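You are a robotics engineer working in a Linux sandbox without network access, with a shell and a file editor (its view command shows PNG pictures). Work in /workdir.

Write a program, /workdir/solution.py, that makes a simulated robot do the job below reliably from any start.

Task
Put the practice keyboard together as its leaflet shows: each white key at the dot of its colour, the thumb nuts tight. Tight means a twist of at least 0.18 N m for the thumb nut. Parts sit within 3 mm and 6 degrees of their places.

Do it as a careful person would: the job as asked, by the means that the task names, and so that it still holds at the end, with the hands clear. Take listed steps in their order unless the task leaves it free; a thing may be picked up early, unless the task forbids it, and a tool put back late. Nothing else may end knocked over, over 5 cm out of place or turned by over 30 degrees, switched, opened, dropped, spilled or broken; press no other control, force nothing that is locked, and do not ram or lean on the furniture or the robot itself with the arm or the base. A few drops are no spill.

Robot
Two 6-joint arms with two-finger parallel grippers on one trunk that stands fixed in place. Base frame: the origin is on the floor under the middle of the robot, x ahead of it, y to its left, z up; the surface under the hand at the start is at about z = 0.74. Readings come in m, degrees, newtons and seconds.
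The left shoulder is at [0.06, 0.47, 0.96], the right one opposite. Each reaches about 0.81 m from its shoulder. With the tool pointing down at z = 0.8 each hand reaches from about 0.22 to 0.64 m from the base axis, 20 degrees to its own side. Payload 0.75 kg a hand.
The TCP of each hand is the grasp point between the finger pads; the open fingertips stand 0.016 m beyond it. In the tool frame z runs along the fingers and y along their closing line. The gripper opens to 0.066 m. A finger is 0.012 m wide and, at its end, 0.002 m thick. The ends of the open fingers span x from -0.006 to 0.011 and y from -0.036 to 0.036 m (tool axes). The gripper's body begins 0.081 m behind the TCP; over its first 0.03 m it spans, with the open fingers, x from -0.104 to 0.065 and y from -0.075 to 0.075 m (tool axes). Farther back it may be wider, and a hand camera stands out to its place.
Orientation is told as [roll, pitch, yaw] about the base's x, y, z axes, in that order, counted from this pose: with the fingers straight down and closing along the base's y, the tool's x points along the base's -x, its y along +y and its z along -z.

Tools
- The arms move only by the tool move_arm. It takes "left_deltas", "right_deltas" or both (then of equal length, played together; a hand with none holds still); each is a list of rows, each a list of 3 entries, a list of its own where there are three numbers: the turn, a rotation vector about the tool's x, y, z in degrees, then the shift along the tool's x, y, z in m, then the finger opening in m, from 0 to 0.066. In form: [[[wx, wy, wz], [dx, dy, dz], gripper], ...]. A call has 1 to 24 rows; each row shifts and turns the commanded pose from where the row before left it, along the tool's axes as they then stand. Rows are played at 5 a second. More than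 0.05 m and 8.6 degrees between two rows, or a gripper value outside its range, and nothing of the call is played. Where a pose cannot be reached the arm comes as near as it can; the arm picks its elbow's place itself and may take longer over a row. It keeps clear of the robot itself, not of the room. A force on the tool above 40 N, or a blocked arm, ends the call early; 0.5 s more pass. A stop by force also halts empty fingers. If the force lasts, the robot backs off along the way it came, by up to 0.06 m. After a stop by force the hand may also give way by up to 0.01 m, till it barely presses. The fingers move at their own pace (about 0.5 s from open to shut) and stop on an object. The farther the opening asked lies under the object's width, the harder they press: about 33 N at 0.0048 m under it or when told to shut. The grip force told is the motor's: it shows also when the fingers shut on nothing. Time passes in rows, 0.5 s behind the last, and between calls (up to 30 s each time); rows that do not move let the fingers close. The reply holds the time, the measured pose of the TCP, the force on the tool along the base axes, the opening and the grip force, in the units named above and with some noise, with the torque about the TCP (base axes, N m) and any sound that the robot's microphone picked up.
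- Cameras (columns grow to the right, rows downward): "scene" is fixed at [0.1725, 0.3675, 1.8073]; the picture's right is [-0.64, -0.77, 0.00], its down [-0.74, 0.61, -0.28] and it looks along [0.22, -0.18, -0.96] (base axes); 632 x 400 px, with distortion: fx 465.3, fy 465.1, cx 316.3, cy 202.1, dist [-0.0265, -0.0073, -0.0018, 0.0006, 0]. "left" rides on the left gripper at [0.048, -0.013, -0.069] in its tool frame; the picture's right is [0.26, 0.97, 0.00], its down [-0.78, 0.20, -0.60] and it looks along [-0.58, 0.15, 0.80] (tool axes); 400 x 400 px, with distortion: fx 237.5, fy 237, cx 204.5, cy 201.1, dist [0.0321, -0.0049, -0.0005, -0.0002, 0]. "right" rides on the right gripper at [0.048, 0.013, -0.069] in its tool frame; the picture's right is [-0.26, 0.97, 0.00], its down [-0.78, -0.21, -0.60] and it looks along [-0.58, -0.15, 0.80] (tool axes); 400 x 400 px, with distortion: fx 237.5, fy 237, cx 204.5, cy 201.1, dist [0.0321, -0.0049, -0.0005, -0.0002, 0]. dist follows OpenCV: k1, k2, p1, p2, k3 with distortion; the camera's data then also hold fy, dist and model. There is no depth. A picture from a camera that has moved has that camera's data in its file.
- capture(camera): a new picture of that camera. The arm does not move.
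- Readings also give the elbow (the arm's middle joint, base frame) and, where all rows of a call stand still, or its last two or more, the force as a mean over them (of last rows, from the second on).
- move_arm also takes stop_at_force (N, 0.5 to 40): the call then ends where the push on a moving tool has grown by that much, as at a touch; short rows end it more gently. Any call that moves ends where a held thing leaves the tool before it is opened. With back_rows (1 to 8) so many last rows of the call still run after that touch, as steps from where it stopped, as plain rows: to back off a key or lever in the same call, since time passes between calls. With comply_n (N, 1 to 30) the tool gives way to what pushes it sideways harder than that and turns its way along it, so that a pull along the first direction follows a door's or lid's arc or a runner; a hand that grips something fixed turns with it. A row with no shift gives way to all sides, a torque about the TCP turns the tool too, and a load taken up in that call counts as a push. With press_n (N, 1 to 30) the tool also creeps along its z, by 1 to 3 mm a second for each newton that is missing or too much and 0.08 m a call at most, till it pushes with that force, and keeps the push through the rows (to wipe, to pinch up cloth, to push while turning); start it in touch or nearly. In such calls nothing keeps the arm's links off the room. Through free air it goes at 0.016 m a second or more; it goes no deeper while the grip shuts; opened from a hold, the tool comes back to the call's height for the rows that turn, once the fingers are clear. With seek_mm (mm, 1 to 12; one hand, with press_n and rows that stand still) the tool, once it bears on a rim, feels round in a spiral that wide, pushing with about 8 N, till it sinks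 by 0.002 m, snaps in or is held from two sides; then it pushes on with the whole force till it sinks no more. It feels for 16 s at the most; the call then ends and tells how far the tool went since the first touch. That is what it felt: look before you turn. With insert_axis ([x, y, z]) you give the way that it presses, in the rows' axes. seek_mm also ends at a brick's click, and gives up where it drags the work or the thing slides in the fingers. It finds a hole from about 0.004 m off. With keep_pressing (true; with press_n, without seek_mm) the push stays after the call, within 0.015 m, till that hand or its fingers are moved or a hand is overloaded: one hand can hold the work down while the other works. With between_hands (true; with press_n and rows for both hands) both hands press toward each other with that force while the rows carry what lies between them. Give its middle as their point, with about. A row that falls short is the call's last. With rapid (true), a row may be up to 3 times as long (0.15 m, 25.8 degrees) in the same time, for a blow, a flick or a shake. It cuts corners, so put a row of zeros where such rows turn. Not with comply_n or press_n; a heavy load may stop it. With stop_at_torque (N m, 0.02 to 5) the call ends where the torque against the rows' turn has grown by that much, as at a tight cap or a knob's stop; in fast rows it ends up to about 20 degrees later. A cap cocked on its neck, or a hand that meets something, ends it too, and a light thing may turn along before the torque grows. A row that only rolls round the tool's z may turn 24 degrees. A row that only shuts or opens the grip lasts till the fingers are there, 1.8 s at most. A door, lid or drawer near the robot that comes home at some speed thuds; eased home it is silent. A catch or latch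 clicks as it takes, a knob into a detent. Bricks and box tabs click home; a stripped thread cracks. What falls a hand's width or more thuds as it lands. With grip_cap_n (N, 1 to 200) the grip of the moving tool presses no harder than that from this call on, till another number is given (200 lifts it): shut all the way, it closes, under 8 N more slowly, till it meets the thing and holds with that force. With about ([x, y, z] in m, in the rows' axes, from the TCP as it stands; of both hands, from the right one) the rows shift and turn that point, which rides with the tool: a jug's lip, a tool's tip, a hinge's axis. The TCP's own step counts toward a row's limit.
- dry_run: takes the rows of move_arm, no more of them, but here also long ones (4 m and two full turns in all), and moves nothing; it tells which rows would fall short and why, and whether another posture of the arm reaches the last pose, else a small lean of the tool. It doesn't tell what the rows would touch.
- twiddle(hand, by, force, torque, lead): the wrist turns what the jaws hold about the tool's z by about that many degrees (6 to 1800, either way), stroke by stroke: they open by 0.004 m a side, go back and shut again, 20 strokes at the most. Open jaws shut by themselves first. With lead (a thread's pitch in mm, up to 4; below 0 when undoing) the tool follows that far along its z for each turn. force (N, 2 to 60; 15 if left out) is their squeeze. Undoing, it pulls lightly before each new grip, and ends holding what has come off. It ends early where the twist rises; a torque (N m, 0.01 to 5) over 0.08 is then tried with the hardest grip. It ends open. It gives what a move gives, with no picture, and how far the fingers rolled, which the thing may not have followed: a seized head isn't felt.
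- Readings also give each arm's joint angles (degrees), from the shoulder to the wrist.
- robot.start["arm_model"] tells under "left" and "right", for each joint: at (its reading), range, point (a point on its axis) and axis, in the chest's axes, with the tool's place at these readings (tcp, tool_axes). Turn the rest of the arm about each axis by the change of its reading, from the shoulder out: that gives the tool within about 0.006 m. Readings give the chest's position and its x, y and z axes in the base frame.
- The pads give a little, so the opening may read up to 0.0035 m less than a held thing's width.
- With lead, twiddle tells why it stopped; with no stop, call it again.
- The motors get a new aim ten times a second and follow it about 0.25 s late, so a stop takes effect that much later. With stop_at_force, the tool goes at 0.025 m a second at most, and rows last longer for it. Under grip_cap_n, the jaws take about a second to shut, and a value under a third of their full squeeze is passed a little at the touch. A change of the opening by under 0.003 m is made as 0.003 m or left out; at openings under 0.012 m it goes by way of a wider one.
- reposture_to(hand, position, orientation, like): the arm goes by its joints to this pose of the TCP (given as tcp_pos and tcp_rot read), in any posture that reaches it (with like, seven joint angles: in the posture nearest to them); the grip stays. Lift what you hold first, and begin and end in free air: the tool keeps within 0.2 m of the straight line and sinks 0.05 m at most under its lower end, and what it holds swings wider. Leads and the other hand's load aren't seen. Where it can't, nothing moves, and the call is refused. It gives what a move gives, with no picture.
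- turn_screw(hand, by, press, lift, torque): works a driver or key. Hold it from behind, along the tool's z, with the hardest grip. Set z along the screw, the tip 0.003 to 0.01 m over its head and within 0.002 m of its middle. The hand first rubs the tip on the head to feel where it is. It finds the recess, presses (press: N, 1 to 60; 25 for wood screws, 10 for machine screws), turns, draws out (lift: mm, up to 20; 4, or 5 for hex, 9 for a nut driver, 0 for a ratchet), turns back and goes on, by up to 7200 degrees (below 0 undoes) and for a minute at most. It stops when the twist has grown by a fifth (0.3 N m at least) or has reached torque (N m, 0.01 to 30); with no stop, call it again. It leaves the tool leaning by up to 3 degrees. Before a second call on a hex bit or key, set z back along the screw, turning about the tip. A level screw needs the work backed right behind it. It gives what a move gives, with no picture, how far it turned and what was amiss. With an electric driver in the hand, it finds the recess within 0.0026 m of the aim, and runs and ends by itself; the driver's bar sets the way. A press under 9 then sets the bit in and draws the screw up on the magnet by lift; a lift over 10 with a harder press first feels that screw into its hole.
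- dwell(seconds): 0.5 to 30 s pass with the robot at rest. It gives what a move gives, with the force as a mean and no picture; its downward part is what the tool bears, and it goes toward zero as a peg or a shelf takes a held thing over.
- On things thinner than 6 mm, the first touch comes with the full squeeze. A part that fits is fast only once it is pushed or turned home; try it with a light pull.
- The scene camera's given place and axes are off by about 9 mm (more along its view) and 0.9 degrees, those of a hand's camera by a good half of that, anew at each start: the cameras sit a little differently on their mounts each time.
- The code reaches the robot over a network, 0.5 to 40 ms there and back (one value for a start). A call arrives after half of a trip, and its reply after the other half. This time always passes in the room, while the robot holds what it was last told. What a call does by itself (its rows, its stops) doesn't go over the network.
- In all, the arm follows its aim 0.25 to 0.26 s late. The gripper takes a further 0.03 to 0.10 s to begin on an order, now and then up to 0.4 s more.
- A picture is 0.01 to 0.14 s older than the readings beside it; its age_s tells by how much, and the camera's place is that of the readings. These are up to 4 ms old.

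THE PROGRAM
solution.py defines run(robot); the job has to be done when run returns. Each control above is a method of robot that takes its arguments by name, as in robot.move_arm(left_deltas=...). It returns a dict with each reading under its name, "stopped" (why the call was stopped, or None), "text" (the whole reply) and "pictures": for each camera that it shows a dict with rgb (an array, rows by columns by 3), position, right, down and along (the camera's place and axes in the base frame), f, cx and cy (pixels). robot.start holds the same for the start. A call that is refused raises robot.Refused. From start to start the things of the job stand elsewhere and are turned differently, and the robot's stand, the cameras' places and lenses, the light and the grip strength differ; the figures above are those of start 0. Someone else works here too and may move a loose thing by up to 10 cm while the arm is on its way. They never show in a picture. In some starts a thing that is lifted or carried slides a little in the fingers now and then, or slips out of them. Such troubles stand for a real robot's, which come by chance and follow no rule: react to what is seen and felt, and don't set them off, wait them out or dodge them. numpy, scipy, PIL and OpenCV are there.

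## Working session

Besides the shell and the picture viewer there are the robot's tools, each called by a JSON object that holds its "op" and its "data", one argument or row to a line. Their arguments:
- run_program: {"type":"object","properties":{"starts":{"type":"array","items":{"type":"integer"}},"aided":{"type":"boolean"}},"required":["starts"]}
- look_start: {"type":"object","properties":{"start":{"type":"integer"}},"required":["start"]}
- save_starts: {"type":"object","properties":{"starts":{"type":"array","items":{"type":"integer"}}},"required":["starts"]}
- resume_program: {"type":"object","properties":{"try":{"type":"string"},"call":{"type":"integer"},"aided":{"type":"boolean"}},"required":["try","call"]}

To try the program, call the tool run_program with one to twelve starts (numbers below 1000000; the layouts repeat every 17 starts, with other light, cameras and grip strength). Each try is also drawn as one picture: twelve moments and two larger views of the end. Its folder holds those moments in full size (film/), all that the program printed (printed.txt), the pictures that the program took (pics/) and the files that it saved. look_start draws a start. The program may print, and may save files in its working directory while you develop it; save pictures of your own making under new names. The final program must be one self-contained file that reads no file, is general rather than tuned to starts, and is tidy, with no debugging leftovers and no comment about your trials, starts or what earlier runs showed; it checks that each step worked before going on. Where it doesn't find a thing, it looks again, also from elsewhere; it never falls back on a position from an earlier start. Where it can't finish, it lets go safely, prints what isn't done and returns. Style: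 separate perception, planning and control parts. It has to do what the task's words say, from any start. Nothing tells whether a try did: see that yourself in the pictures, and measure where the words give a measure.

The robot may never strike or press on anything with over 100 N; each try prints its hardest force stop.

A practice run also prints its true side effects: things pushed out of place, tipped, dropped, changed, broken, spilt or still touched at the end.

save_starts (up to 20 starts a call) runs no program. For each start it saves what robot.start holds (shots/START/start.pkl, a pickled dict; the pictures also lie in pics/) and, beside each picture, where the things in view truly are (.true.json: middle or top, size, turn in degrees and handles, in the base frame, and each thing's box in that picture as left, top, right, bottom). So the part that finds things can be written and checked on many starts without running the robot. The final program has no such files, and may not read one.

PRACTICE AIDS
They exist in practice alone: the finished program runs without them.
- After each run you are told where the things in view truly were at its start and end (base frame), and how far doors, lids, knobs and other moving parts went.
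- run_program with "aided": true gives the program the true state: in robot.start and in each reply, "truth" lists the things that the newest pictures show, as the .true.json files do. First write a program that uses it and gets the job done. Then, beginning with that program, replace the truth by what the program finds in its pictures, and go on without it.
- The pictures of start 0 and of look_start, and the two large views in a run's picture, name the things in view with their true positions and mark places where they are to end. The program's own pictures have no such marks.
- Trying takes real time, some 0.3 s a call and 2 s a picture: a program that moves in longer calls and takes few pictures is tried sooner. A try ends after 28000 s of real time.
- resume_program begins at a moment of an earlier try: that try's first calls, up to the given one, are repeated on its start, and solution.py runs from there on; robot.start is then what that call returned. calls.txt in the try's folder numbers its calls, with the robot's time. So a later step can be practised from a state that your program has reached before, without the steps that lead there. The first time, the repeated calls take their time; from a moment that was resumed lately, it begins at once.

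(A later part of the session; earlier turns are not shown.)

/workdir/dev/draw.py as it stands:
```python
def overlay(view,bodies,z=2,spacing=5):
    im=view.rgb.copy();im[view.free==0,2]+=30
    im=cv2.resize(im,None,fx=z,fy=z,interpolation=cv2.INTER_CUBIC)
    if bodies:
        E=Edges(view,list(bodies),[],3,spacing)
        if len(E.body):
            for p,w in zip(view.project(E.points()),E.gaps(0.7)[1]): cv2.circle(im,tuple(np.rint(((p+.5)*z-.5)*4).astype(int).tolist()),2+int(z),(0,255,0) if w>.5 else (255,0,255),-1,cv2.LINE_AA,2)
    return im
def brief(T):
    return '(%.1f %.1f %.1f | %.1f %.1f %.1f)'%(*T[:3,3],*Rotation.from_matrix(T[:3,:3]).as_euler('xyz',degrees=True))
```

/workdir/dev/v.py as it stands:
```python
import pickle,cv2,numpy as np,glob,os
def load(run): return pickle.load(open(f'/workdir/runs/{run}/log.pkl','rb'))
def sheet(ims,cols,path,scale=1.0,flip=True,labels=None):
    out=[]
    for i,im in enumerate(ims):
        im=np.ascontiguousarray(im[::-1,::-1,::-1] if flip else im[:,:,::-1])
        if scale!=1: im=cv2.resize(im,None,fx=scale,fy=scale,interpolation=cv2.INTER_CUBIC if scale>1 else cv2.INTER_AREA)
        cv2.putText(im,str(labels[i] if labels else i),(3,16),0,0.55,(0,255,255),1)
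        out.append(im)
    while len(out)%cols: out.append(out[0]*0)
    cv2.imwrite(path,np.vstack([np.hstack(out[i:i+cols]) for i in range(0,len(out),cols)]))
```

```bash
cd /workdir; cat src/45_find.py src/46_stray.py
```

```text
# ======================================================================
# Perception: finding the kit's things in pictures
# ======================================================================

# Patches (material, span in x, span in y) by which each kind of thing shows from above; "-" marks an absent material.
MARKS = {
    "bed": [[("felt", (-70, -50), (-76, 76)), ("felt", (97, 109), (-76, 76)), ("walnut", (-38, 0), (-90, 90)),
             ("walnut", (-96, -82), (-100, 100)), ("walnut", (-74, -58), (91, 104)),
             ("walnut", (-74, -58), (-104, -91)), ("-walnut", (-150, -134), (-100, 100))]],
    "key": [[("white", (70, 101), (-3, 3)), ("white", (30, 70), (-3, 3)), ("maple", (109, 140), (-3, 3)),
             ("maple", (140, 188), (-3, 3)), ("-white", (58, 100), (12, 15)), ("-white", (58, 100), (-15, -12))],
            [("white", (28, 40), (-4, 4)), ("white", (3, 28), (-4, 4)), ("maple", (50, 120), (-3, 3)),
             ("maple", (120, 205), (-3, 3)), ("-white", (5, 40), (17, 21)), ("-white", (5, 40), (-21, -17))]],
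    "sharp": [[("black", (32, 52), (-3, 3)), ("black", (6, 32), (-3, 3)), ("maple", (64, 95), (-3, 3)),
               ("maple", (95, 150), (-3, 3)), ("-white", (-20, -5), (-3, 3))]],
    "cheek": [[("walnut", (70, 140), (-9, 9)), ("walnut", (3, 70), (-9, 9)), ("walnut", (140, 207), (-9, 9)),
               ("-walnut", (-24, -12), (-9, 9)), ("-walnut", (222, 234), (-9, 9))]],
    "rail": [[("red", (74, 148), (-8, 8)), ("red", (3, 74), (-8, 8)), ("red", (148, 219), (-8, 8)),
              ("-red", (3, 219), (21, 25)), ("-red", (3, 219), (-25, -21))]],
    "nut": [[("brass", (-8, 8), (-8, 8)), ("-white", (-16, 16), (-16, 16)), ("-brass", (20, 26), (-16, 16)),
             ("-brass", (-26, -20), (-16, 16))]],
}
SURFACES = ("anything", "mat", "walnut", "maple", "white", "black", "felt", "red", "brass")
LIKELY, SURE, LOCKED = {"key": 0.47, "sharp": 0.5, "cheek": 0.6, "rail": 0.5, "nut": 0.57}, 0.68, 0.7


def surface_odds(view):
    """For each pixel, how likely it shows each of SURFACES."""
    tints = tint(cv2.GaussianBlur(view.rgb * view.gain, (0, 0), 0.8))
    odds = [(1 + tint_misfit(tints, np.array(material), np.array(0.15)) / 8) ** -5.5 / float(TINT_SPREAD[material].prod())
            for material in map(MATERIAL.get, SURFACES)]
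    return np.stack(odds, 2) / sum(odds)[:, :, None]


class TopView:
    """Pictures laid on a level plane: for each of SURFACES, how likely each cell shows it."""

    CELL, CORNER, CELLS = 2.0, np.array([120.0, -720.0]), (330, 760)

    def __init__(self, views, height, known=()):
        self.height = height
        cells = np.indices(self.CELLS).transpose(1, 2, 0) * self.CELL + self.CORNER
        points = np.dstack([cells, np.full(self.CELLS, height)])
        total, self.seen = np.zeros(self.CELLS + (len(SURFACES),), np.float32), np.zeros(self.CELLS, np.float32)
        for view in views:
            free = view.free.copy()
            for part in known:
                for low, high in zip(part.shape.low, part.shape.high):
                    view.blank(free, apply(part.pose, list(itertools.product(*zip(low, high)))), 1)
            pixels = view.project(points).astype(np.float32)
            steepness = np.maximum(unit(view.pose[:3, 3] - points)[..., 2] - 0.3, 0)
            weight = (cv2.remap(free, pixels, None, cv2.INTER_NEAREST) * steepness ** 8).astype(np.float32)
            total += weight[..., None] * cv2.remap(surface_odds(view), pixels, None, cv2.INTER_NEAREST)
            self.seen += weight
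        self.odds = dict(zip(SURFACES, (total / (self.seen[..., None] + 1e-12)).transpose(2, 0, 1).copy()))
        self.seen = self.seen > 1e-10

    def read(self, layer, places):
        cells = ((places - self.CORNER) / self.CELL).astype(np.float32)
        return cv2.remap(layer, cells[..., 1], cells[..., 0], cv2.INTER_LINEAR)

    def match(self, marks, count, prior=lambda places: np.ones(len(places))):
        """The level frames at which these marks fit best, with their scores."""
        material, x, y = marks[0]
        anchor = np.array([sum(x), sum(y), 0]) / 2
        reach = np.mean([min(x[0] for _, x, _ in marks), max(x[1] for _, x, _ in marks)])
        strength = cv2.blur(self.odds[material], (3, 3))
        seeds = np.argwhere((strength > 0.35) & (np.indices(self.CELLS).sum(0) % 2 == 0)) * self.CELL + self.CORNER
        seeds = seeds[prior(seeds) > 0]
        layers = {name: np.where(self.seen, self.odds[name.strip("-")], np.float32(0.25)) for name, _, _ in marks}
        found = []
        for angle in np.arange(0, 360, 4) * DEG:
            turn = turn_z(angle) @ shift(*-anchor)
            places = seeds[::1 + len(seeds) // 8000]
            score = prior(places + apply(turn, (reach, 0, 0))[:2]) ** len(marks)
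            places, score = places[score > 0], score[score > 0]
            for name, x, y in marks[::-1]:
                if len(places):
                    probes = apply(turn, box_skin((x, y, (0, 0)), 3 + max(x[1] - x[0], y[1] - y[0]) / 12))[:, :2]
                    share = self.read(layers[name], places[:, None] + probes).mean(1)
                    share = 1 - share if name[0] == "-" else share
                    places, score = places[share > 0.15], (score * share)[share > 0.15]
            found += [(score[k] ** (1 / len(marks)), shift(*places[k]) @ turn) for k in np.argsort(-score)[:300]]
        best = []
        found.sort(key=lambda entry: -entry[0])
        while found and len(best) < count and found[0][0] > 0.4:
            best.append(found[0])
            apart = inverse(found[0][1] @ shift(*anchor)) @ np.array([frame for _, frame in found]) @ shift(*anchor)
            same = (np.abs(apart[:, 0, 3]) < 45) & (np.abs(apart[:, 1, 3]) < 11) & (apart[:, 0, 0] > 0.9)
            same |= np.hypot(apart[:, 0, 3], apart[:, 1, 3]) < 13
            found = [entry for entry, drop in zip(found, same) if not drop]
        return best


def pooled(supports):
    count = sum(support.count for support in supports)
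    return Support(sum(support.share * support.count for support in supports) / max(count, 1), count, 1.0)


def lock(view, bodies, doubt, attempts):
    """Sets a view's place by known bodies, from up to `doubt` mm off. Returns the share of their outline that it shows."""
    start, jitter, tried = view.pose, np.random.default_rng(0), []
    focus = start @ shift(z=np.clip(np.linalg.norm(bodies[0].middle - start[:3, 3]), 120, 280))
    for attempt in range(attempts):
        view.pose = start
        freedom = Freedom([view], focus, [2 * doubt] * 3 + [doubt / 2] * 3)
        freedom.move(jitter.normal(size=6) * freedom.spread / 4 * min(attempt, 1))
        reaches = [reach for reach in (20, 10, 5, 3) if reach <= 2 * doubt]
        support = pooled(fit_edges([view], bodies, [freedom], reaches=reaches, spacing=8).values())
        tried.append((support.share * (support.count > 130), view.pose))
        if tried[-1][0] > LOCKED or support.count < 100:
            break
    share, view.pose = max(tried, key=lambda entry: entry[0])
    return share


def find_bed(view, level):
    """The bed as a roughly placed view shows it, with the view's place set to suit; None if it doesn't show it."""
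    told = view.pose
    for _, frame in TopView([view], level + BED_TOP).match(MARKS["bed"][0], 2):
        bed = Part("bed", shift(z=level) @ frame)
        if lock(view, [bed], 12, 5) > LOCKED:
            return bed
        view.pose = told
    return None


def calibrate(views, landmarks, reach=3):
    """Fits the arms' errors, and the places of things that lie flat, to views that are locked on those things."""
    outlines = [Edges(view, landmarks, [], reach, 9) for view in views]
    freedoms = [Calibration(kinematics, views) for kinematics in {view.kinematics for view in views}]
    freedoms += [resting([part], 30, 5, lift=0.05, tilt=0.005) for part in landmarks]
    freedoms += [Freedom(landmarks, np.eye(4), (1e-3, 1e-3, 2, 1e-4, 1e-4, 1e-4))]
    for width in np.array([0.5, 0.5, 0.3, 0.2]) * reach:
        improve([edges for edges in outlines if len(edges.body)], freedoms + [slack(view, 0.7, 0.2) for view in views], width)


def colour_excess(views, bed):
    """By what factor each colour channel shows the bed's felt and wood too strongly."""
    excess = []
    for material, x, z in (("felt", (-68, -52), 19.5), ("walnut", (-30, -14), BED_TOP)):
        points = apply(bed.pose, box_skin((x, (-76, 76), (z, z)), 8))
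        tints = [tint(view.colours(view.project(points)[None]))[0, view.shows(view.project(points))] for view in views]
        excess.append(np.median(np.vstack(tints + [LOOKS[material][:3]]), 0) - LOOKS[material][:3])
    _, red, blue = np.mean(excess, 0)
    return np.exp(excess[0][0] + np.array([red, 0, blue]) - (red + blue) / 3)


def colour_agreement(views, part, others):
    """How well the pictures' colours suit a part at its pose, from 0 to 1. Each of its materials counts alike."""
    shape, ring = part.shape, np.array([(math.cos(k * np.pi / 4), math.sin(k * np.pi / 4)) for k in range(8)])
    probes = []
    for low, high, material in zip(shape.low, shape.high, shape.material):
        across = 0.5 + ring * (0.1 if material == MATERIAL["hole"] else 0.38)
        probes += [low + (high - low) * (*place, z) for place in across for z in (0, 0.5, 1)]
    sums = np.zeros((2, len(MATERIAL)))
    for view in views:
        pixels = view.project(apply(part.pose, probes))
        _, shade, body, solid, face, material = first_hits(view, [part] + list(others), pixels)
        tints = tint(view.colours(pixels[None])[0])
        glare = (material == MATERIAL["brass"]) & (tints[:, 0] > 5.3)
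        score = np.maximum(1 / (1 + (tint_misfit(tints, material, shade) / 7) ** 2), 0.7 * glare)
        facing = np.abs((view.rays(pixels) * part.pose[:3, face].T).sum(1))
        weight = view.shows(pixels) * (body == 0) * (solid == np.arange(len(probes)) // 24) * np.interp(facing, (0.2, 0.7), (0, 1))
        sums += [np.bincount(material, values, len(MATERIAL)) for values in (weight * score, weight)]
    scores, weights = sums / np.maximum(sums[1], 8 * len(views))
    return scores.sum() / max(weights.sum(), 1e-9)


def white_surroundings(views, key, others):
    """The share of white round a key's head: much of it means that the head is only a piece of some larger white thing."""
    around_head = box_skin([*zip(key.shape.low[0] - 5, key.shape.high[0] + 5)], 5)
    found = []
    for view in views:
        pixels = view.project(apply(key.pose, around_head))
        beside = np.all([first_hits(view, [key] + others, pixels + aside)[2] < 0 for aside in ((2, 2), (2, -2), (-2, 2), (-2, -2))], 0)
        misfit = tint_misfit(tint(view.colours(pixels[None])[0]), np.array(MATERIAL["white"]), np.array(0.0))
        found += list(misfit[beside & view.shows(pixels)] < 7)
    return np.mean(found or [0.0])


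def nut_likeness(view, nut):
    """Brass looks much like wood, but a nut stands out all round from what is behind it, and its top is plain. From 0 to 1."""
    ring = np.array([turn_z(angle * DEG)[:3, 0] for angle in range(0, 360, 15)])
    rim = cv2.convexHull(np.float32(view.project(apply(nut.pose, np.vstack([13 * ring + UP * z for z in (4, 13.5)])))))[:, 0]
    across = rim.mean(0) + (rim - rim.mean(0))[:, None] * np.array([0.7, 0.8, 0.9, 1.2])[:, None]
    tints = tint(view.colours(across))[view.shows(across[:, 3]) > 0]
    contrasts = np.linalg.norm(tints[:, :3] - tints[:, 3:], axis=2).max(1)
    spokes = view.project(apply(nut.pose, ring[:, None] * np.arange(5.2, 11, 0.7)[:, None] + UP * NUT_HEIGHT))
    steps = np.ptp(tint(view.colours(spokes))[..., 0], axis=1)[view.shows(spokes[:, -1]) > 0]
    top_shows = len(steps) > 8 and unit(view.pose[:3, 3] - nut.middle) @ nut.pose[:3, 2] > 0.5
    return ((np.interp(np.median(contrasts), (0.25, 0.5), (0.4, 1)) if len(contrasts) > 6 else 1)
            * (np.interp(np.median(steps), (0.11, 0.2), (1, 0.62)) if top_shows else 1))


def lying(shape, quarters):
    """A part's pose over the level frame on which it lies, rolled about its length by so many quarter turns."""
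    roll = turn_x(quarters * np.pi / 2) @ shift(z=-shape.high[0, 2] / 2)
    return shift(z=-apply(roll, shape.corners)[:, 2].min()) @ roll


def end_for_end(shape):
    return shift(shape.middle[0]) @ turn_z(np.pi) @ shift(-shape.middle[0])


def clearest_views(views, part, count, least=0.12):
    """The views that show most of a part, and most steeply."""
    spine = apply(part.pose, part.shape.middle + np.linspace(-0.55, 0.55, 12)[:, None] * (part.shape.size[0], 0, 0))
    merits = [(view.shows(view.project(spine)) * unit(view.pose[:3, 3] - spine)[:, 2] ** 2).mean() for view in views]
    return [views[k] for k in np.argsort(merits)[::-1][:count] if merits[k] > least]


def rate(views, part, others, reaches, freedom):
    """Fits a part to pictures, and rates from 0 to 1 how well it then explains them."""
    places = [view.pose for view in views]
    near = [other for other in others if np.linalg.norm(other.middle - part.middle) < 190]
    freedoms = [freedom] + [Freedom([view], view.pose, (0.7, 0.7, 0.7, 0.15, 0.15, 0.15)) for view in views]
    support = fit_edges(views, [part], freedoms, near, reaches, spacing=3 if part.kind == "nut" else 6)[part]
    rating = support.rating * math.sqrt(colour_agreement(views, part, near))
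    if part.kind == "key":
        rating *= 1 - white_surroundings(views, part, near)
    if part.kind == "nut":
        rating *= np.median([nut_likeness(view, part) for view in views])
    for view, place in zip(views, places):
        view.pose = place
    return rating * (1.0 if part.pose[2, 2] > 0.8 else 0.93)


def rate_along(views, part, others):
    """Fits and rates a lying part; where that leaves a doubt, also from farther along its length."""
    start, rated = part.pose, []
    for along, reaches, doubt in [(0, (6, 3), 3), (0, (12, 6, 3), 12)] + [(along, (6, 3), 3) for along in (6, -6, 12, -12)]:
        part.pose = start @ shift(along)
        rated.append((rate(views, part, others, reaches, resting([part], doubt, doubt / 2, lift=1.2, tilt=0.3)), part.pose))
        if rated[-1][0] > SURE:
            break
    rating, part.pose = max(rated, key=lambda entry: entry[0])
    return rating


def rate_aloft(view, part, tool):
    """Fits and rates a part that the other hand, at a tool pose, holds up; where that leaves a doubt, also from beside it."""
    start, rated = part.pose, []
    for along, aside in itertools.product((0, 6, -6), (0, 4, -4, 8, -8)):
        part.pose = start @ shift(along, aside)
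        rated.append((rate([view], part, [], (8, 5, 3), Freedom([part], tool, (3, 3, 3, 0.8, 2, 0.8))), part.pose))
        if rated[-1][0] > SURE:
            break
    rating, part.pose = max(rated, key=lambda entry: entry[0])
    return rating


def identify(views, names, frame, others):
    """Which of these like things lies at a level frame, and how: flat, on another of its sides or propped up. (rating, part)"""
< truncated lines 256-260 >
...ddle) for roll in (0, 18, -18)]
    for start, flat in [(start, True) for start in level] + [(start, False) for start in propped] if views else ():
        part = Part(sample.name, frame @ start)
        if rate(views, part, others, (9, 5), resting([part], 15, 6, *((1.5, 0.1) if flat else (9, 4)))) < 0.25:
            continue
        turns = [np.eye(4)] + [end_for_end(part.shape)] * (part.kind == "cheek")
        variants = [Part(name, part.pose @ turn) for name in names for turn in turns]
        variants.sort(key=lambda variant: -colour_agreement(views, variant, []))
        for variant in variants[:3 if quarter_turns(start) else 1]:
            if flat:
                lowered = Part(variant.name, shift(z=frame[2, 3] - variant.lowest) @ variant.pose)
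                rated.append((rate(views, lowered, others, (5, 3), resting([lowered], 8, 4)), lowered))
            freedom = resting([variant], 8, 4, *((3, 0.6) if flat else (6, 3)))
            rated.append((rate(views, variant, others, (5, 3), freedom) - 0.04, variant))
        if max(rating for rating, _ in rated) > SURE:
            break
    rating, part = max(rated, key=lambda entry: entry[0])
    return rate_along(views, part, others) if 0.3 < rating < SURE else rating, part


def overlap(part, other):
    """Whether two things would fill the same room."""
    spine = part.shape.middle * (1, 0, 0.7) + np.linspace(-0.45, 0.45, 20)[:, None] * (part.shape.size[0], 0, 0)
    return (other.shape.gaps(apply(inverse(other.pose) @ part.pose, spine)) < 1.5).mean() > 0.2


def find_parts(views, bench):
    """Adds to the bench those of its missing parts that the views show lying on the mat or the table."""
    top = TopView(views, bench.level + 16, bench.things) if bench.missing() else None
    for kind in ("key", "sharp", "cheek", "rail", "nut"):
        def wanted():
            return [name for name in bench.missing() if Part(name).kind == kind]

        matches = [match for marks in MARKS[kind] if wanted() for match in top.match(marks, 2 * len(wanted()) + 3, bench.on_offer)]
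        doubtful = []
        for _, frame in sorted(matches, key=lambda match: -match[0]):
            if wanted():
                frame = shift(z=bench.floor(Part(wanted()[0], frame).middle)) @ frame
                if not any(overlap(Part(wanted()[0], frame), other) for other in bench.things):
                    rating, part = identify(views, list(dict.fromkeys(wanted())), frame, bench.things)
                    trace("find", kind, round(_, 2), round(rating, 2), part and part.name, part and brief(part.pose @ shift(*part.shape.middle)))
                    if rating > SURE:
                        bench.admit(part)
                    elif rating > LIKELY[kind]:
                        doubtful.append((rating, part))
        for _, part in sorted(doubtful, key=lambda entry: -entry[0]):
            bench.admit(part)


def likely_slides(view, things):
    """The slides over the table by which these things, moving together, would best explain a view's colours."""
    pixels = np.indices((32, 32)).reshape(2, -1).T / 32 * view.free.shape[::-1]
    distance, shade, *_, material = first_hits(view, things, pixels)
    surface = np.array([SURFACES.index(name) if name in SURFACES else 0 for name in LOOKS])[material]
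    keep = (surface > 0) & (shade < 0.5)
    points = view.pose[:3, 3] + view.rays(pixels)[keep] * distance[keep, None]
    odds, middle, found = surface_odds(view), shift(*things[0].middle), []
    offsets = box_skin(((-126, 126), (-126, 126), (0, 0)), 7)
    for angle in range(-35, 36, 5):
        turn = middle @ turn_z(angle * DEG) @ inverse(middle)
        spots = view.project(apply(turn, points) + offsets[:, None])
        shown = view.shows(spots)
        u, v = np.rint(spots).astype(int).transpose(2, 0, 1) * shown
        scores = np.where(shown, odds[v, u, surface[keep]], 0.35).sum(1)
        found.append((scores.max(), shift(*offsets[scores.argmax()]) @ turn))
    return [slide for _, slide in sorted(found, key=lambda entry: -entry[0])[:3]]


def follow_bed(view, bench):
    """Puts the bed, with all that is fitted on it, where a view shows it. Returns whether the view does."""
    things, told, found = [bench.bed] + bench.fitted, view.pose, []
    for slide in likely_slides(view, things) + [np.eye(4)]:
        view.pose = inverse(slide) @ told
        found.append((lock(view, things, 10, 4), told @ inverse(view.pose) @ bench.bed.pose))
        if found[-1][0] > LOCKED:
            break
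    (share, seen), view.pose = max(found, key=lambda entry: entry[0]), told
    if share < 0.6:
        return False
    slide = shift(*seen[:2, 3], bench.level) @ turn_z(heading(seen)) @ inverse(bench.bed.pose)
    for thing in things:
        thing.pose = rigid(slide @ thing.pose)
    fit_edges([view], things, [slack(view), bench.sliding([], 5)], spacing=7)
    return True


def close_in(view, bench):
    """Sets the place of a close view of the bed, which may have been nudged by some mm. Returns the share of outline found."""
    things, found = [bench.bed] + bench.fitted, []
    told, believed = view.pose, [thing.pose for thing in things]
    for nudge in ((0, 0), (4, 0), (-4, 0), (0, 4), (0, -4), (7, 4), (-7, -4), (-4, 7), (4, -7)):
        view.pose = told
        for thing, place in zip(things, believed):
            thing.pose = shift(*nudge) @ place
        support = fit_edges([view], things, [slack(view), bench.sliding([], 1.5)], reaches=(12, 6, 3), spacing=7)
        found.append((pooled(support.values()).share, [body.pose for body in [view] + things]))
        if found[-1][0] > 0.58:
            break
    share, places = max(found, key=lambda entry: entry[0])
    for body, place in zip([view] + things, places):
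        body.pose = place
    return share


def misfit(part, seat):
    """How far a part's middle is from where it would be in a seat. The play of a hole along the part counts less."""
    middle = shift(*part.shape.middle)
    return np.linalg.norm((inverse(seat @ middle) @ part.pose @ middle)[:3, 3] * (0.6, 1, 1))


def in_seat(part, seat):
    """Whether a part is in a seat, the right way round; a nut only has to be on its thread."""
    lifts = np.arange(THREAD_LENGTH + 1) if part.kind == "nut" else [0]
    return any(misfit(part, seat @ shift(z=lift) @ turn) < 2.8 and np.abs((seat @ turn - part.pose)[:3, :3]).max() < 0.2
               for turn in symmetries(part.name) for lift in lifts)

# ======================================================================
# Perception: parts that have fallen on or against other things
# ======================================================================

# The height of each kind of part's centre line, and the stretches (materials, span in x) that this line runs through.
SPINES = {"key": (9, [(("white",), (0, 44)), (("white", "maple"), (44, 105)), (("maple",), (105, 210))]),
          "sharp": (9, [(("black",), (0, 58)), (("maple",), (58, 164))]),
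          "cheek": (18, [(("walnut",), (0, 210))]), "rail": (8, [(("red",), (0, 222))]), "nut": (8, [(("brass", "white"), (-12, 12))])}


def novelty(view, bench):
    """For every other pixel: how much better each of SURFACES explains it than what should be there, and that thing's distance."""
    odds = surface_odds(view)[::2, ::2]
    size, odds = odds.shape[:2], odds.reshape(-1, len(SURFACES))
    pixels = 2.0 * np.indices(size)[::-1].reshape(2, -1).T
    distance, _, body, *_, material = first_hits(view, bench.things, pixels)
    rays, eye = view.rays(pixels), view.pose[:3, 3]
    to_mat = (bench.level - eye[2]) / np.minimum(rays[:, 2], -1e-3)
    material[(body < 0) & (bench.inside_mat(eye + rays * to_mat[:, None]) > 4)] = MATERIAL["mat"]
    surface = np.array([SURFACES.index(name) if name in SURFACES else 0 for name in LOOKS])[material]
    dark = np.array([look[0] < 4.6 for look in LOOKS.values()])[material]
    explained = np.where(surface, odds[np.arange(len(odds)), surface] + 0.6 * dark * odds[:, SURFACES.index("black")], 0.7)
    gain = np.log((odds + 0.15) / (0.75 * explained[:, None] + 0.4)) * view.free[::2, ::2].reshape(-1, 1)
    return np.float32(np.c_[gain, np.minimum(distance, to_mat + 15)].reshape(*size, -1))


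class Novelties:
    """The space over the mat in cells: for each of SURFACES, how much the views speak for an unknown thing of it there."""

    CELL, PACE = 4.0, 8.0

    def __init__(self, views, bench):
        self.corner = np.r_[bench.mat.min(0) - 60, bench.level - 4]
        counts = np.int32(np.r_[np.ptp(bench.mat, axis=0) + 120, 100] / self.CELL)
        total, in_sight = np.zeros((*counts, len(SURFACES)), np.float32), np.zeros(counts, bool)
        floor = np.indices((*counts[:2], 1))[..., 0].transpose(1, 2, 0) * self.CELL + self.corner
        for view in views:
            gains = novelty(view, bench)
            for layer in range(counts[2]):
                points = floor + UP * layer * self.CELL
                seen = cv2.remap(gains, np.float32(view.project(points) / 2), None, cv2.INTER_NEAREST)
                in_front = np.linalg.norm(points - view.pose[:3, 3], axis=2) < seen[..., -1] + 3
                total[:, :, layer] += seen[..., :-1] * in_front[..., None]
                in_sight[:, :, layer] |= in_front
        total[~in_sight] = -1.5
        self.gains = {name: np.pad(total[1:-1, 1:-1, 1:-1, index], 1, constant_values=-2) for index, name in enumerate(SURFACES)}

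    @staticmethod
    def seeds(layer, size):
        """The cells round which a layer of gains is highest."""
        strength = ndimage.uniform_filter(layer, size)
        cells = np.argwhere((strength == ndimage.maximum_filter(strength, 3)) & (strength > 1 / size))
        return cells[np.argsort(-strength[tuple(cells.T)])[:50]] - 0.5

    def match(self, kind, count):
        """The poses, but for their roll, at which the centre line of a kind of part explains most."""
        height, stretches = SPINES[kind]
        marks = np.arange(stretches[0][1][0] + self.PACE / 2, stretches[-1][1][1], self.PACE)
        along = np.arange(1 - len(marks), len(marks)) * self.PACE
        turns = np.array([turn_z(angle * DEG) @ turn_y(pitch * DEG) for angle in range(0, 360, 4) for pitch in range(-32, 33, 4)])
        turns = np.eye(4)[None] if kind == "nut" else turns
        layers = [np.max([self.gains[name] for name in names], 0) for names, _ in stretches]
        windows = [np.float32((along[:, None] + marks > x[0]) & (along[:, None] + marks <= x[1])) for _, x in stretches]
        found, leading = [], {names[0] for names, _ in stretches}
        for seed in self.seeds(layers[0], 4) if kind == "nut" else np.vstack([self.seeds(self.gains[name], 2) for name in leading]):
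            cells = np.rint(seed + turns[:, None, :3, 0] * along[:, None] / self.CELL).astype(int)
            cells = np.ravel_multi_index(tuple(cells.transpose(2, 0, 1)), layers[0].shape, mode="clip")
            scores = sum(layer.ravel()[cells] @ window for layer, window in zip(layers, windows))
            turn, mark = np.unravel_index(scores.argmax(), scores.shape)
            found.append((scores.max() / len(marks), shift(*self.corner + seed * self.CELL) @ turns[turn] @ shift(-marks[mark], 0, -height)))
        best = []
        for score, frame in sorted(found, key=lambda entry: -entry[0]):
            ends = [(marks[0], 0, height), (marks[-1], 0, height)]
            if score > 0.3 and all(np.abs(apply(frame, ends) - apply(other, ends)).max() > 14 for other in best):
                trace("stray?", kind, round(score, 2), brief(frame @ shift(np.mean(marks), 0, height))) if len(best) < count else None
                best.append(frame)
        return best[:count]


def rolled(part, rolls):
    """Copies of a part, rolled about its centre line by so many degrees; a nut is rolled every way."""
    line = shift(z=SPINES[part.kind][0])
    return [Part(part.name, part.pose @ line @ turn_z(bearing * DEG) @ turn_x(roll * DEG) @ inverse(line))
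            for roll in rolls for bearing in (range(0, 180, 30) if part.kind == "nut" and roll % 180 else [0])]


def buried(part, others):
    """The share of a part's outline that lies deep inside other things or the table."""
    points = apply(part.pose, (part.shape.edge_point[::9] - (0, 0, 9)) * (1, 0.5, 0.5) + (0, 0, 9))
    inside = [other.shape.gaps(apply(inverse(other.pose), points)) < 0 for other in others]
    return np.any(inside + [points[:, 2] < TABLE - 4], 0).mean()


def identify_stray(views, name, frames, others):
    """How a part lies whose centre line is about as in one of these frames. (rating, part)"""
    all_round = (0, 30, -30, 60, -60, 90, -90, 135, -135, 180)
    stages = [((0, 90, -90, 180), (14, 8, 4)), (all_round, (8, 5, 3)), ((0, 12, -12), (5, 3))]
    rated, best = [], [Part(name, frame) for frame in frames]
    for rolls, reaches in stages[name == "nut":]:
        for part in [copy for part in best for copy in rolled(part, rolls)]:
            clear = clearest_views(views, part, 3)
            rating = rate(clear, part, others, reaches, resting([part], 6, 4, lift=6, tilt=4)) if len(clear) > 1 else 0.0
            rated.append((rating * (1 - buried(part, others)) ** 3, part))
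        rated.sort(key=lambda entry: -entry[0])
        best = [part for _, part in rated[:2]]
    return rated[0] if rated else (0.0, None)


def find_strays(views, bench):
    """Adds to the bench those of its missing parts that the views show anywhere over the mat.

    Returns the places at which there seems to be one, but not surely.
    """
    space, hints = None, []
    for name in bench.missing():
        space, kind = space or Novelties(views, bench), Part(name).kind
        frames = space.match(kind, 3 if kind == "nut" else 6)
        rating, part = identify_stray(views, name, frames, bench.things)
        trace("stray", round(rating, 2), name, part and brief(part.pose @ shift(*part.shape.middle)))
        if rating > LIKELY[kind] - 0.08:
            bench.admit(part)
            space = None
        if frames and rating < SURE:
            hints.append((part if rating > 0.3 else Part(name, frames[0])).middle)
    return hints


def review(views, bench):
    """Checks the loose parts that the views should show, and looks for those that are gone. Returns places of doubt."""
    doubtful = []
    for part in list(bench.loose):
        clear = clearest_views(views, part, 2, least=0.4)
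        rating = rate_along(clear, part, bench.apart_from(part)) if clear else 1.0
        trace("review", part.name, round(rating, 2)) if rating < SURE else None
        if rating < SURE:
            bench.loose.remove(part)
            doubtful += [part] * int(rating > LIKELY[part.kind] - 0.08 * bench.perched(part))
    find_parts(views, bench)
    for part in doubtful:
        if not bench.perched(part):
            bench.admit(part)
    hints = find_strays(views, bench)
    for part in doubtful:
        bench.admit(part)
    return hints
```

```bash
cd /workdir; cp -r src old/src_ctx10a; cat dev/n4.py; cat dev/ed.py; cat dev/h.py; cat dev/lib.py
```

```text
from lib import *
J=state('034_start214/state_839.pkl');b=J.bench;L=logged('034_start214')
import time
for ns in ((245,246,247),(248,249,250)):
    J=state('034_start214/state_634.pkl');b=J.bench;b.loose=b.loose[:1];t=time.time()
    h=review([revive(L[n])[0] for n in ns],b);print([brief(p.pose@shift(z=7)) for p in b.loose[1:]],len(h),round(time.time()-t))
b.loose=b.loose[1:]
def plan(J):
    b=J.bench;t=time.time();m,_=next_moves(J.arms,b,STEPS[15])
    print('  move',m and (m.arm.side,m.final,round(m.cost,1),brief(m.start@m.grasp.tool),brief(m.goal@m.grasp.tool),'up',m.start[2,2].round(2),m.goal[2,2].round(2)),round(time.time()-t))
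    if not m: s=shoving_move(J.arms,b,b.loose);print('  shove',s and (brief(s.start@s.grasp.tool),(s.goal-s.start)[:2,3].round()))
    return m
plan(J)
L=logged('034_start204')
for ns in ((411,412,413),(452,453,454),(491,492,493)):
    J=state('034_start204/state_1288.pkl');b=J.bench;b.loose=[]
    h=review([revive(L[n])[0] for n in ns],b);print([(brief(p.pose@shift(z=7)),p.pose[:3,2].round(2)) for p in b.loose],len(h))
L=logged('034_start215')
for ns in ((265,266,267),(272,273,274),(302,303,304)):
    J=state('034_start215/state_805.pkl');b=J.bench;b.loose=[]
    h=review([revive(L[n])[0] for n in ns],b);print([(brief(p.pose@shift(z=7))) for p in b.loose],len(h))
import glob
def F(f): return f if '/' in f else glob.glob('/workdir/src/%s*.py'%f)[0]
def sub(f,a,b):
    f=F(f);s=open(f).read();assert a in s,(f,a);open(f,'w').write(s.replace(a,b,1))
def span(f,a,z,b):
    f=F(f);s=open(f).read();i=s.index(a);j=s.index(z,i+1) if z else len(s);open(f,'w').write(s[:i]+b+s[j:])
def add(f,b): open(F(f),'a').write(b)

# ---------------- development harness
import pickle,time,traceback
np.set_printoptions(precision=2,suppress=True,linewidth=220)
exec(open('/workdir/dev/draw.py').read())
class Counted:
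    n=0;hitches=0;clock=0;views=0
    def __init__(s,r): s.r=r;s.start=r.start;s.Refused=r.Refused
    def __getattr__(s,k):
        def f(**a):
            if time.time()-T0>60*globals().get('LIMIT',20) or os.path.exists('/tmp/stop'): trace('TIME LIMIT');raise Enough
            Counted.n+=1;d=getattr(s.r,k)(**a);Counted.clock=d.get('clock',Counted.clock)
            odd=[l for l in d['text'].split('\n') if any(w in l.lower() for w in('sound','heard','thud','click','stop','reach','left the','slip','crack')) and 'so far' not in l]
            if k!='capture' and (odd or d.get('stopped')): trace('  !',k,d.get('stopped'),' / '.join(odd)[:400])
            return d
        return f
def trace(*a):
    Counted.hitches+=a[0]=='HITCH'
    with open('trace.txt','a') as f: print('%d %.0fs'%(Counted.n,Counted.clock),*a,file=f)
def trace_views(views,bodies,tag):
    for v in views: trace_view(v,bodies,tag,v is views[0])
def trace_view(view,bodies,tag,say=True):
    Counted.views+=1;say and trace('v%d'%Counted.views,tag)
    with open('views.pkl','ab') as f: pickle.dump(dict(n=Counted.views,tag=tag,png=cv2.imencode('.png',view.rgb)[1],free=np.packbits(view.free),v={k:getattr(view,k) for k in('gain','joints','focal','centre','distortion','pose')},kin=dict(view.kinematics.__dict__),bodies=[(b.name,b.pose) for b in bodies]),f)
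def save_state(arms,bench,tag):
    trace('STATE',tag,'real %.0f cpu %.0f rss %.0f'%(time.time()-T0,time.process_time(),resource.getrusage(0).ru_maxrss/1e3))
    pickle.dump(dict(arms=[(a.kinematics.__dict__,{k:getattr(a,k) for k in('gain','command','opening','last_opening','joints','width')}|dict(servo={k:v for k,v in a.servo.__dict__.items() if k!='kinematics'})) for a in arms],bed=bench.bed.pose,mat=bench.mat,loose=[(p.name,p.pose) for p in bench.loose],fitted=[(p.name,p.pose) for p in bench.fitted],tight=len(bench.tight)),open('state_%d.pkl'%Counted.n,'wb'))
def load_state(robot,path):
    D=pickle.load(open('/workdir/runs/'+path,'rb'));Counted.n=int(path.split('_')[-1][:-4]);robot.start=pickle.load(open('/workdir/shots/0/start.pkl','rb'))
    job=Assembly(robot);b=job.bench
    for a,(k,d) in zip(job.arms,D['arms']): a.kinematics.__dict__.update(k);s=d.pop('servo',{});a.__dict__.update(d);a.servo.restart(a.kinematics.forward(a.command));a.servo.__dict__.update(s)
    b.bed=Part('bed',D['bed']);b.mat=D['mat'];b.loose=[Part(*p) for p in D['loose']];b.fitted=[Part(*p) for p in D['fitted']];b.tight=b.fitted[15:15+D.get('tight',0)]
    return job
import resource
T0=time.time();_run=run
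class Enough(Exception): pass
def _saving(f):
    def g(s,step):
        save_state(s.arms,s.bench,f.__name__+' '+step.name)
        done=len(s.bench.fitted)+len(s.bench.tight)
        if done>getattr(Counted,'done',-1): Counted.done=done;Counted.hitches=0
        if done>=globals().get('UPTO',99) or Counted.hitches>=globals().get('HITCHES',4): print('dev stop at',step.name);raise Enough
        return f(s,step)
    g.__name__=f.__name__;return g
Assembly.fit=_saving(Assembly.fit);Assembly.tighten=_saving(Assembly.tighten)
def run(robot):
    global print
    robot=Counted(robot);say=__builtins__['print'] if isinstance(__builtins__,dict) else __builtins__.print
    def print(*a,**k):
        if k or not a[0].startswith('Hitch'): say(*a,**k)
    try:
        if 'STATE' in globals(): job=load_state(robot,STATE);job.work();job.clear_hands();job.attempt(job.inspect);job.report()
        else: _run(robot)
    except Enough: pass
    except Exception: trace('CRASH',traceback.format_exc());print(traceback.format_exc()[-500:])
    trace('END','real %.0f cpu %.0f'%(time.time()-T0,time.process_time()))
_follow=Arm.follow
def _logged_follow(s,path,touching=False,**o):
    q0=s.joints.copy();ok=_follow(s,path,touching,**o)
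    with open('moves.txt','a') as f: print(Counted.n,s.side[0],len(path),'T'*touching,ok,'SURPRISE'*int(s.servo.surprised and not touching),'q',(s.joints/DEG).round(),'dq',((path[-1]-(path[-2] if len(path)>1 else q0))/DEG).round(2),'err',((s.joints-path[-1])/DEG).round(2),'miss',(s.kinematics.forward(path[-1])-s.kinematics.forward(s.joints))[:3,3].round(1),s.reply[s.side+'_ft_force'],s.reply[s.side+'_wrist_torque'],round(s.width,1),file=f)
    with open('moves.pkl','ab') as f: pickle.dump((Counted.n,s.side,ok,touching,s.held and s.held.name,q0,path[-2] if len(path)>1 else q0,path[-1],s.command,s.joints,len(path)),f)
    return ok
Arm.follow=_logged_follow
import random
START=int(os.getcwd().split('start')[-1]) if 'start' in os.getcwd() else 0
_rng=random.Random(START);_travel=Arm.travel;_dropped=collections.Counter()
def _faulty_travel(s,joints,ceiling):
    F=globals().get('FAULTS',{}).get(START,{})
    if s.held and s.holding and _dropped[s.held.kind]<F.get(s.held.kind,(0,0))[1] and _rng.random()<F[s.held.kind][0]:
        _dropped[s.held.kind]+=1
        s.correction=np.eye(4);st=way_over(s.kinematics,s.joints,joints,apply(s.hold,s.held.shape.corners),ceiling);u=_rng.uniform(0.1,1)
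        s.sweep(st[0],st[0]+u*(st[1]-st[0]));trace('INJECT',s.held.name,round(u,2),brief(s.tool));s.grip(s.width+6);s.grip(0);return False
    return _travel(s,joints,ceiling)
Arm.travel=_faulty_travel
# loads the program's sections + drawing helpers for offline work
import os; os.environ['OPENBLAS_NUM_THREADS']='1'
import sys,glob,json,time,pickle; sys.path.insert(0,'/workdir/dev')
from v import sheet,load
for f in sorted(glob.glob('/workdir/src/*.py')): exec(compile(open(f).read(),f,'exec'))
np.set_printoptions(precision=2,suppress=True,linewidth=200)
exec(open('/workdir/dev/draw.py').read())
def survey_data(run):
    D=load(run)
    class R: start=D['start']
    A={s:Arm(R,s) for s in('left','right')};V=[]
    for e in D['log']:
        v=View(e['p'],A[e['side']].kinematics,e['q'],A[e['side']].gain);v.hide_fingers(66,16);v.tag=e['tag'];v.side=e['side'];V.append(v)
    return A,V
def truth(s): return json.load(open(f'/workdir/shots/{s%17}/pics/000_scene.true.json'))['things']
VERB=int(os.environ.get('VERB',0))
def trace(*a):
    if VERB: print(*a)
def compare(parts,s):
    T=truth(s);out=[]
    for p in parts:
        c=[t for t in T if p.name in t['name'].split()]
        if not c: out.append(f'{p.name}{p.middle.round()}');continue
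        t=min(c,key=lambda t:np.linalg.norm(np.array(t['centre'])*1000-p.middle));d=p.middle-np.array(t['centre'])*1000
        out.append('%s %.0f,%.0f,%.0f/%.0f'%(p.name,*d,wrap(heading(p.pose)-(t['yaw']+90*(p.name!='rail'))*DEG)/DEG)+('' if p.pose[2,2]>.998 else ' T%.0f'%np.degrees(np.arccos(p.pose[2,2]))))
    print(len(parts),'; '.join(out))
def surveyed(s):
    A,V=survey_data(f'006_start{s}');(A['left'].gain[:],A['right'].gain[:]),el,er,C,P=pickle.load(open(f'/tmp/s1_{s}.pkl','rb'));A['left'].kinematics.errors=el;A['right'].kinematics.errors=er
    for v,(T,l) in zip(V,C): v.pose=T;v.locked=l;v.hide_fingers(66)
    return A,V,[Part(*p) for p in P]
PAL=np.array([(120,120,120),(40,70,130),(120,60,20),(230,190,110),(255,255,255),(0,0,0),(0,200,0),(255,0,0),(255,255,0)],float)
def topimg(top): return (np.einsum('kij,kc->ijc',np.array([top.odds[n] for n in SURFACES]),PAL)+60*~top.seen[...,None]).astype(np.uint8)
def logged(run):
    out={}
    with open(glob.glob(f'/workdir/runs/{run}*/views.pkl')[0] if '_' not in run else f'/workdir/runs/{run}/views.pkl','rb') as f:
        while True:
            try: d=pickle.load(f)
            except EOFError: return out
            out[d['n']]=d
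def revive(d):
    v=View.__new__(View);v.__dict__.update(d['v']);v.rgb=cv2.imdecode(d['png'],1);v.free=np.unpackbits(d['free']).reshape(400,400)
    v.kinematics=Kinematics.__new__(Kinematics);v.kinematics.__dict__.update(d['kin']);return v,[Part(*b) for b in d['bodies']]
def state(path):
    D=pickle.load(open('/workdir/runs/'+path,'rb'))
    class R: start=pickle.load(open('/workdir/shots/0/start.pkl','rb'));Refused=KeyError
    job=Assembly(R);b=job.bench
    for a,(k,d) in zip(job.arms,D['arms']): a.kinematics.__dict__.update(k);d.pop('servo',0);a.__dict__.update(d)
    b.bed=Part('bed',D['bed']);b.mat=D['mat'];b.loose=[Part(*p) for p in D['loose']];b.fitted=[Part(*p) for p in D['fitted']];return job
def states(run): return sorted(int(f.split('_')[-1][:-4]) for f in glob.glob(f'/workdir/runs/{run}/state_*.pkl'))
```

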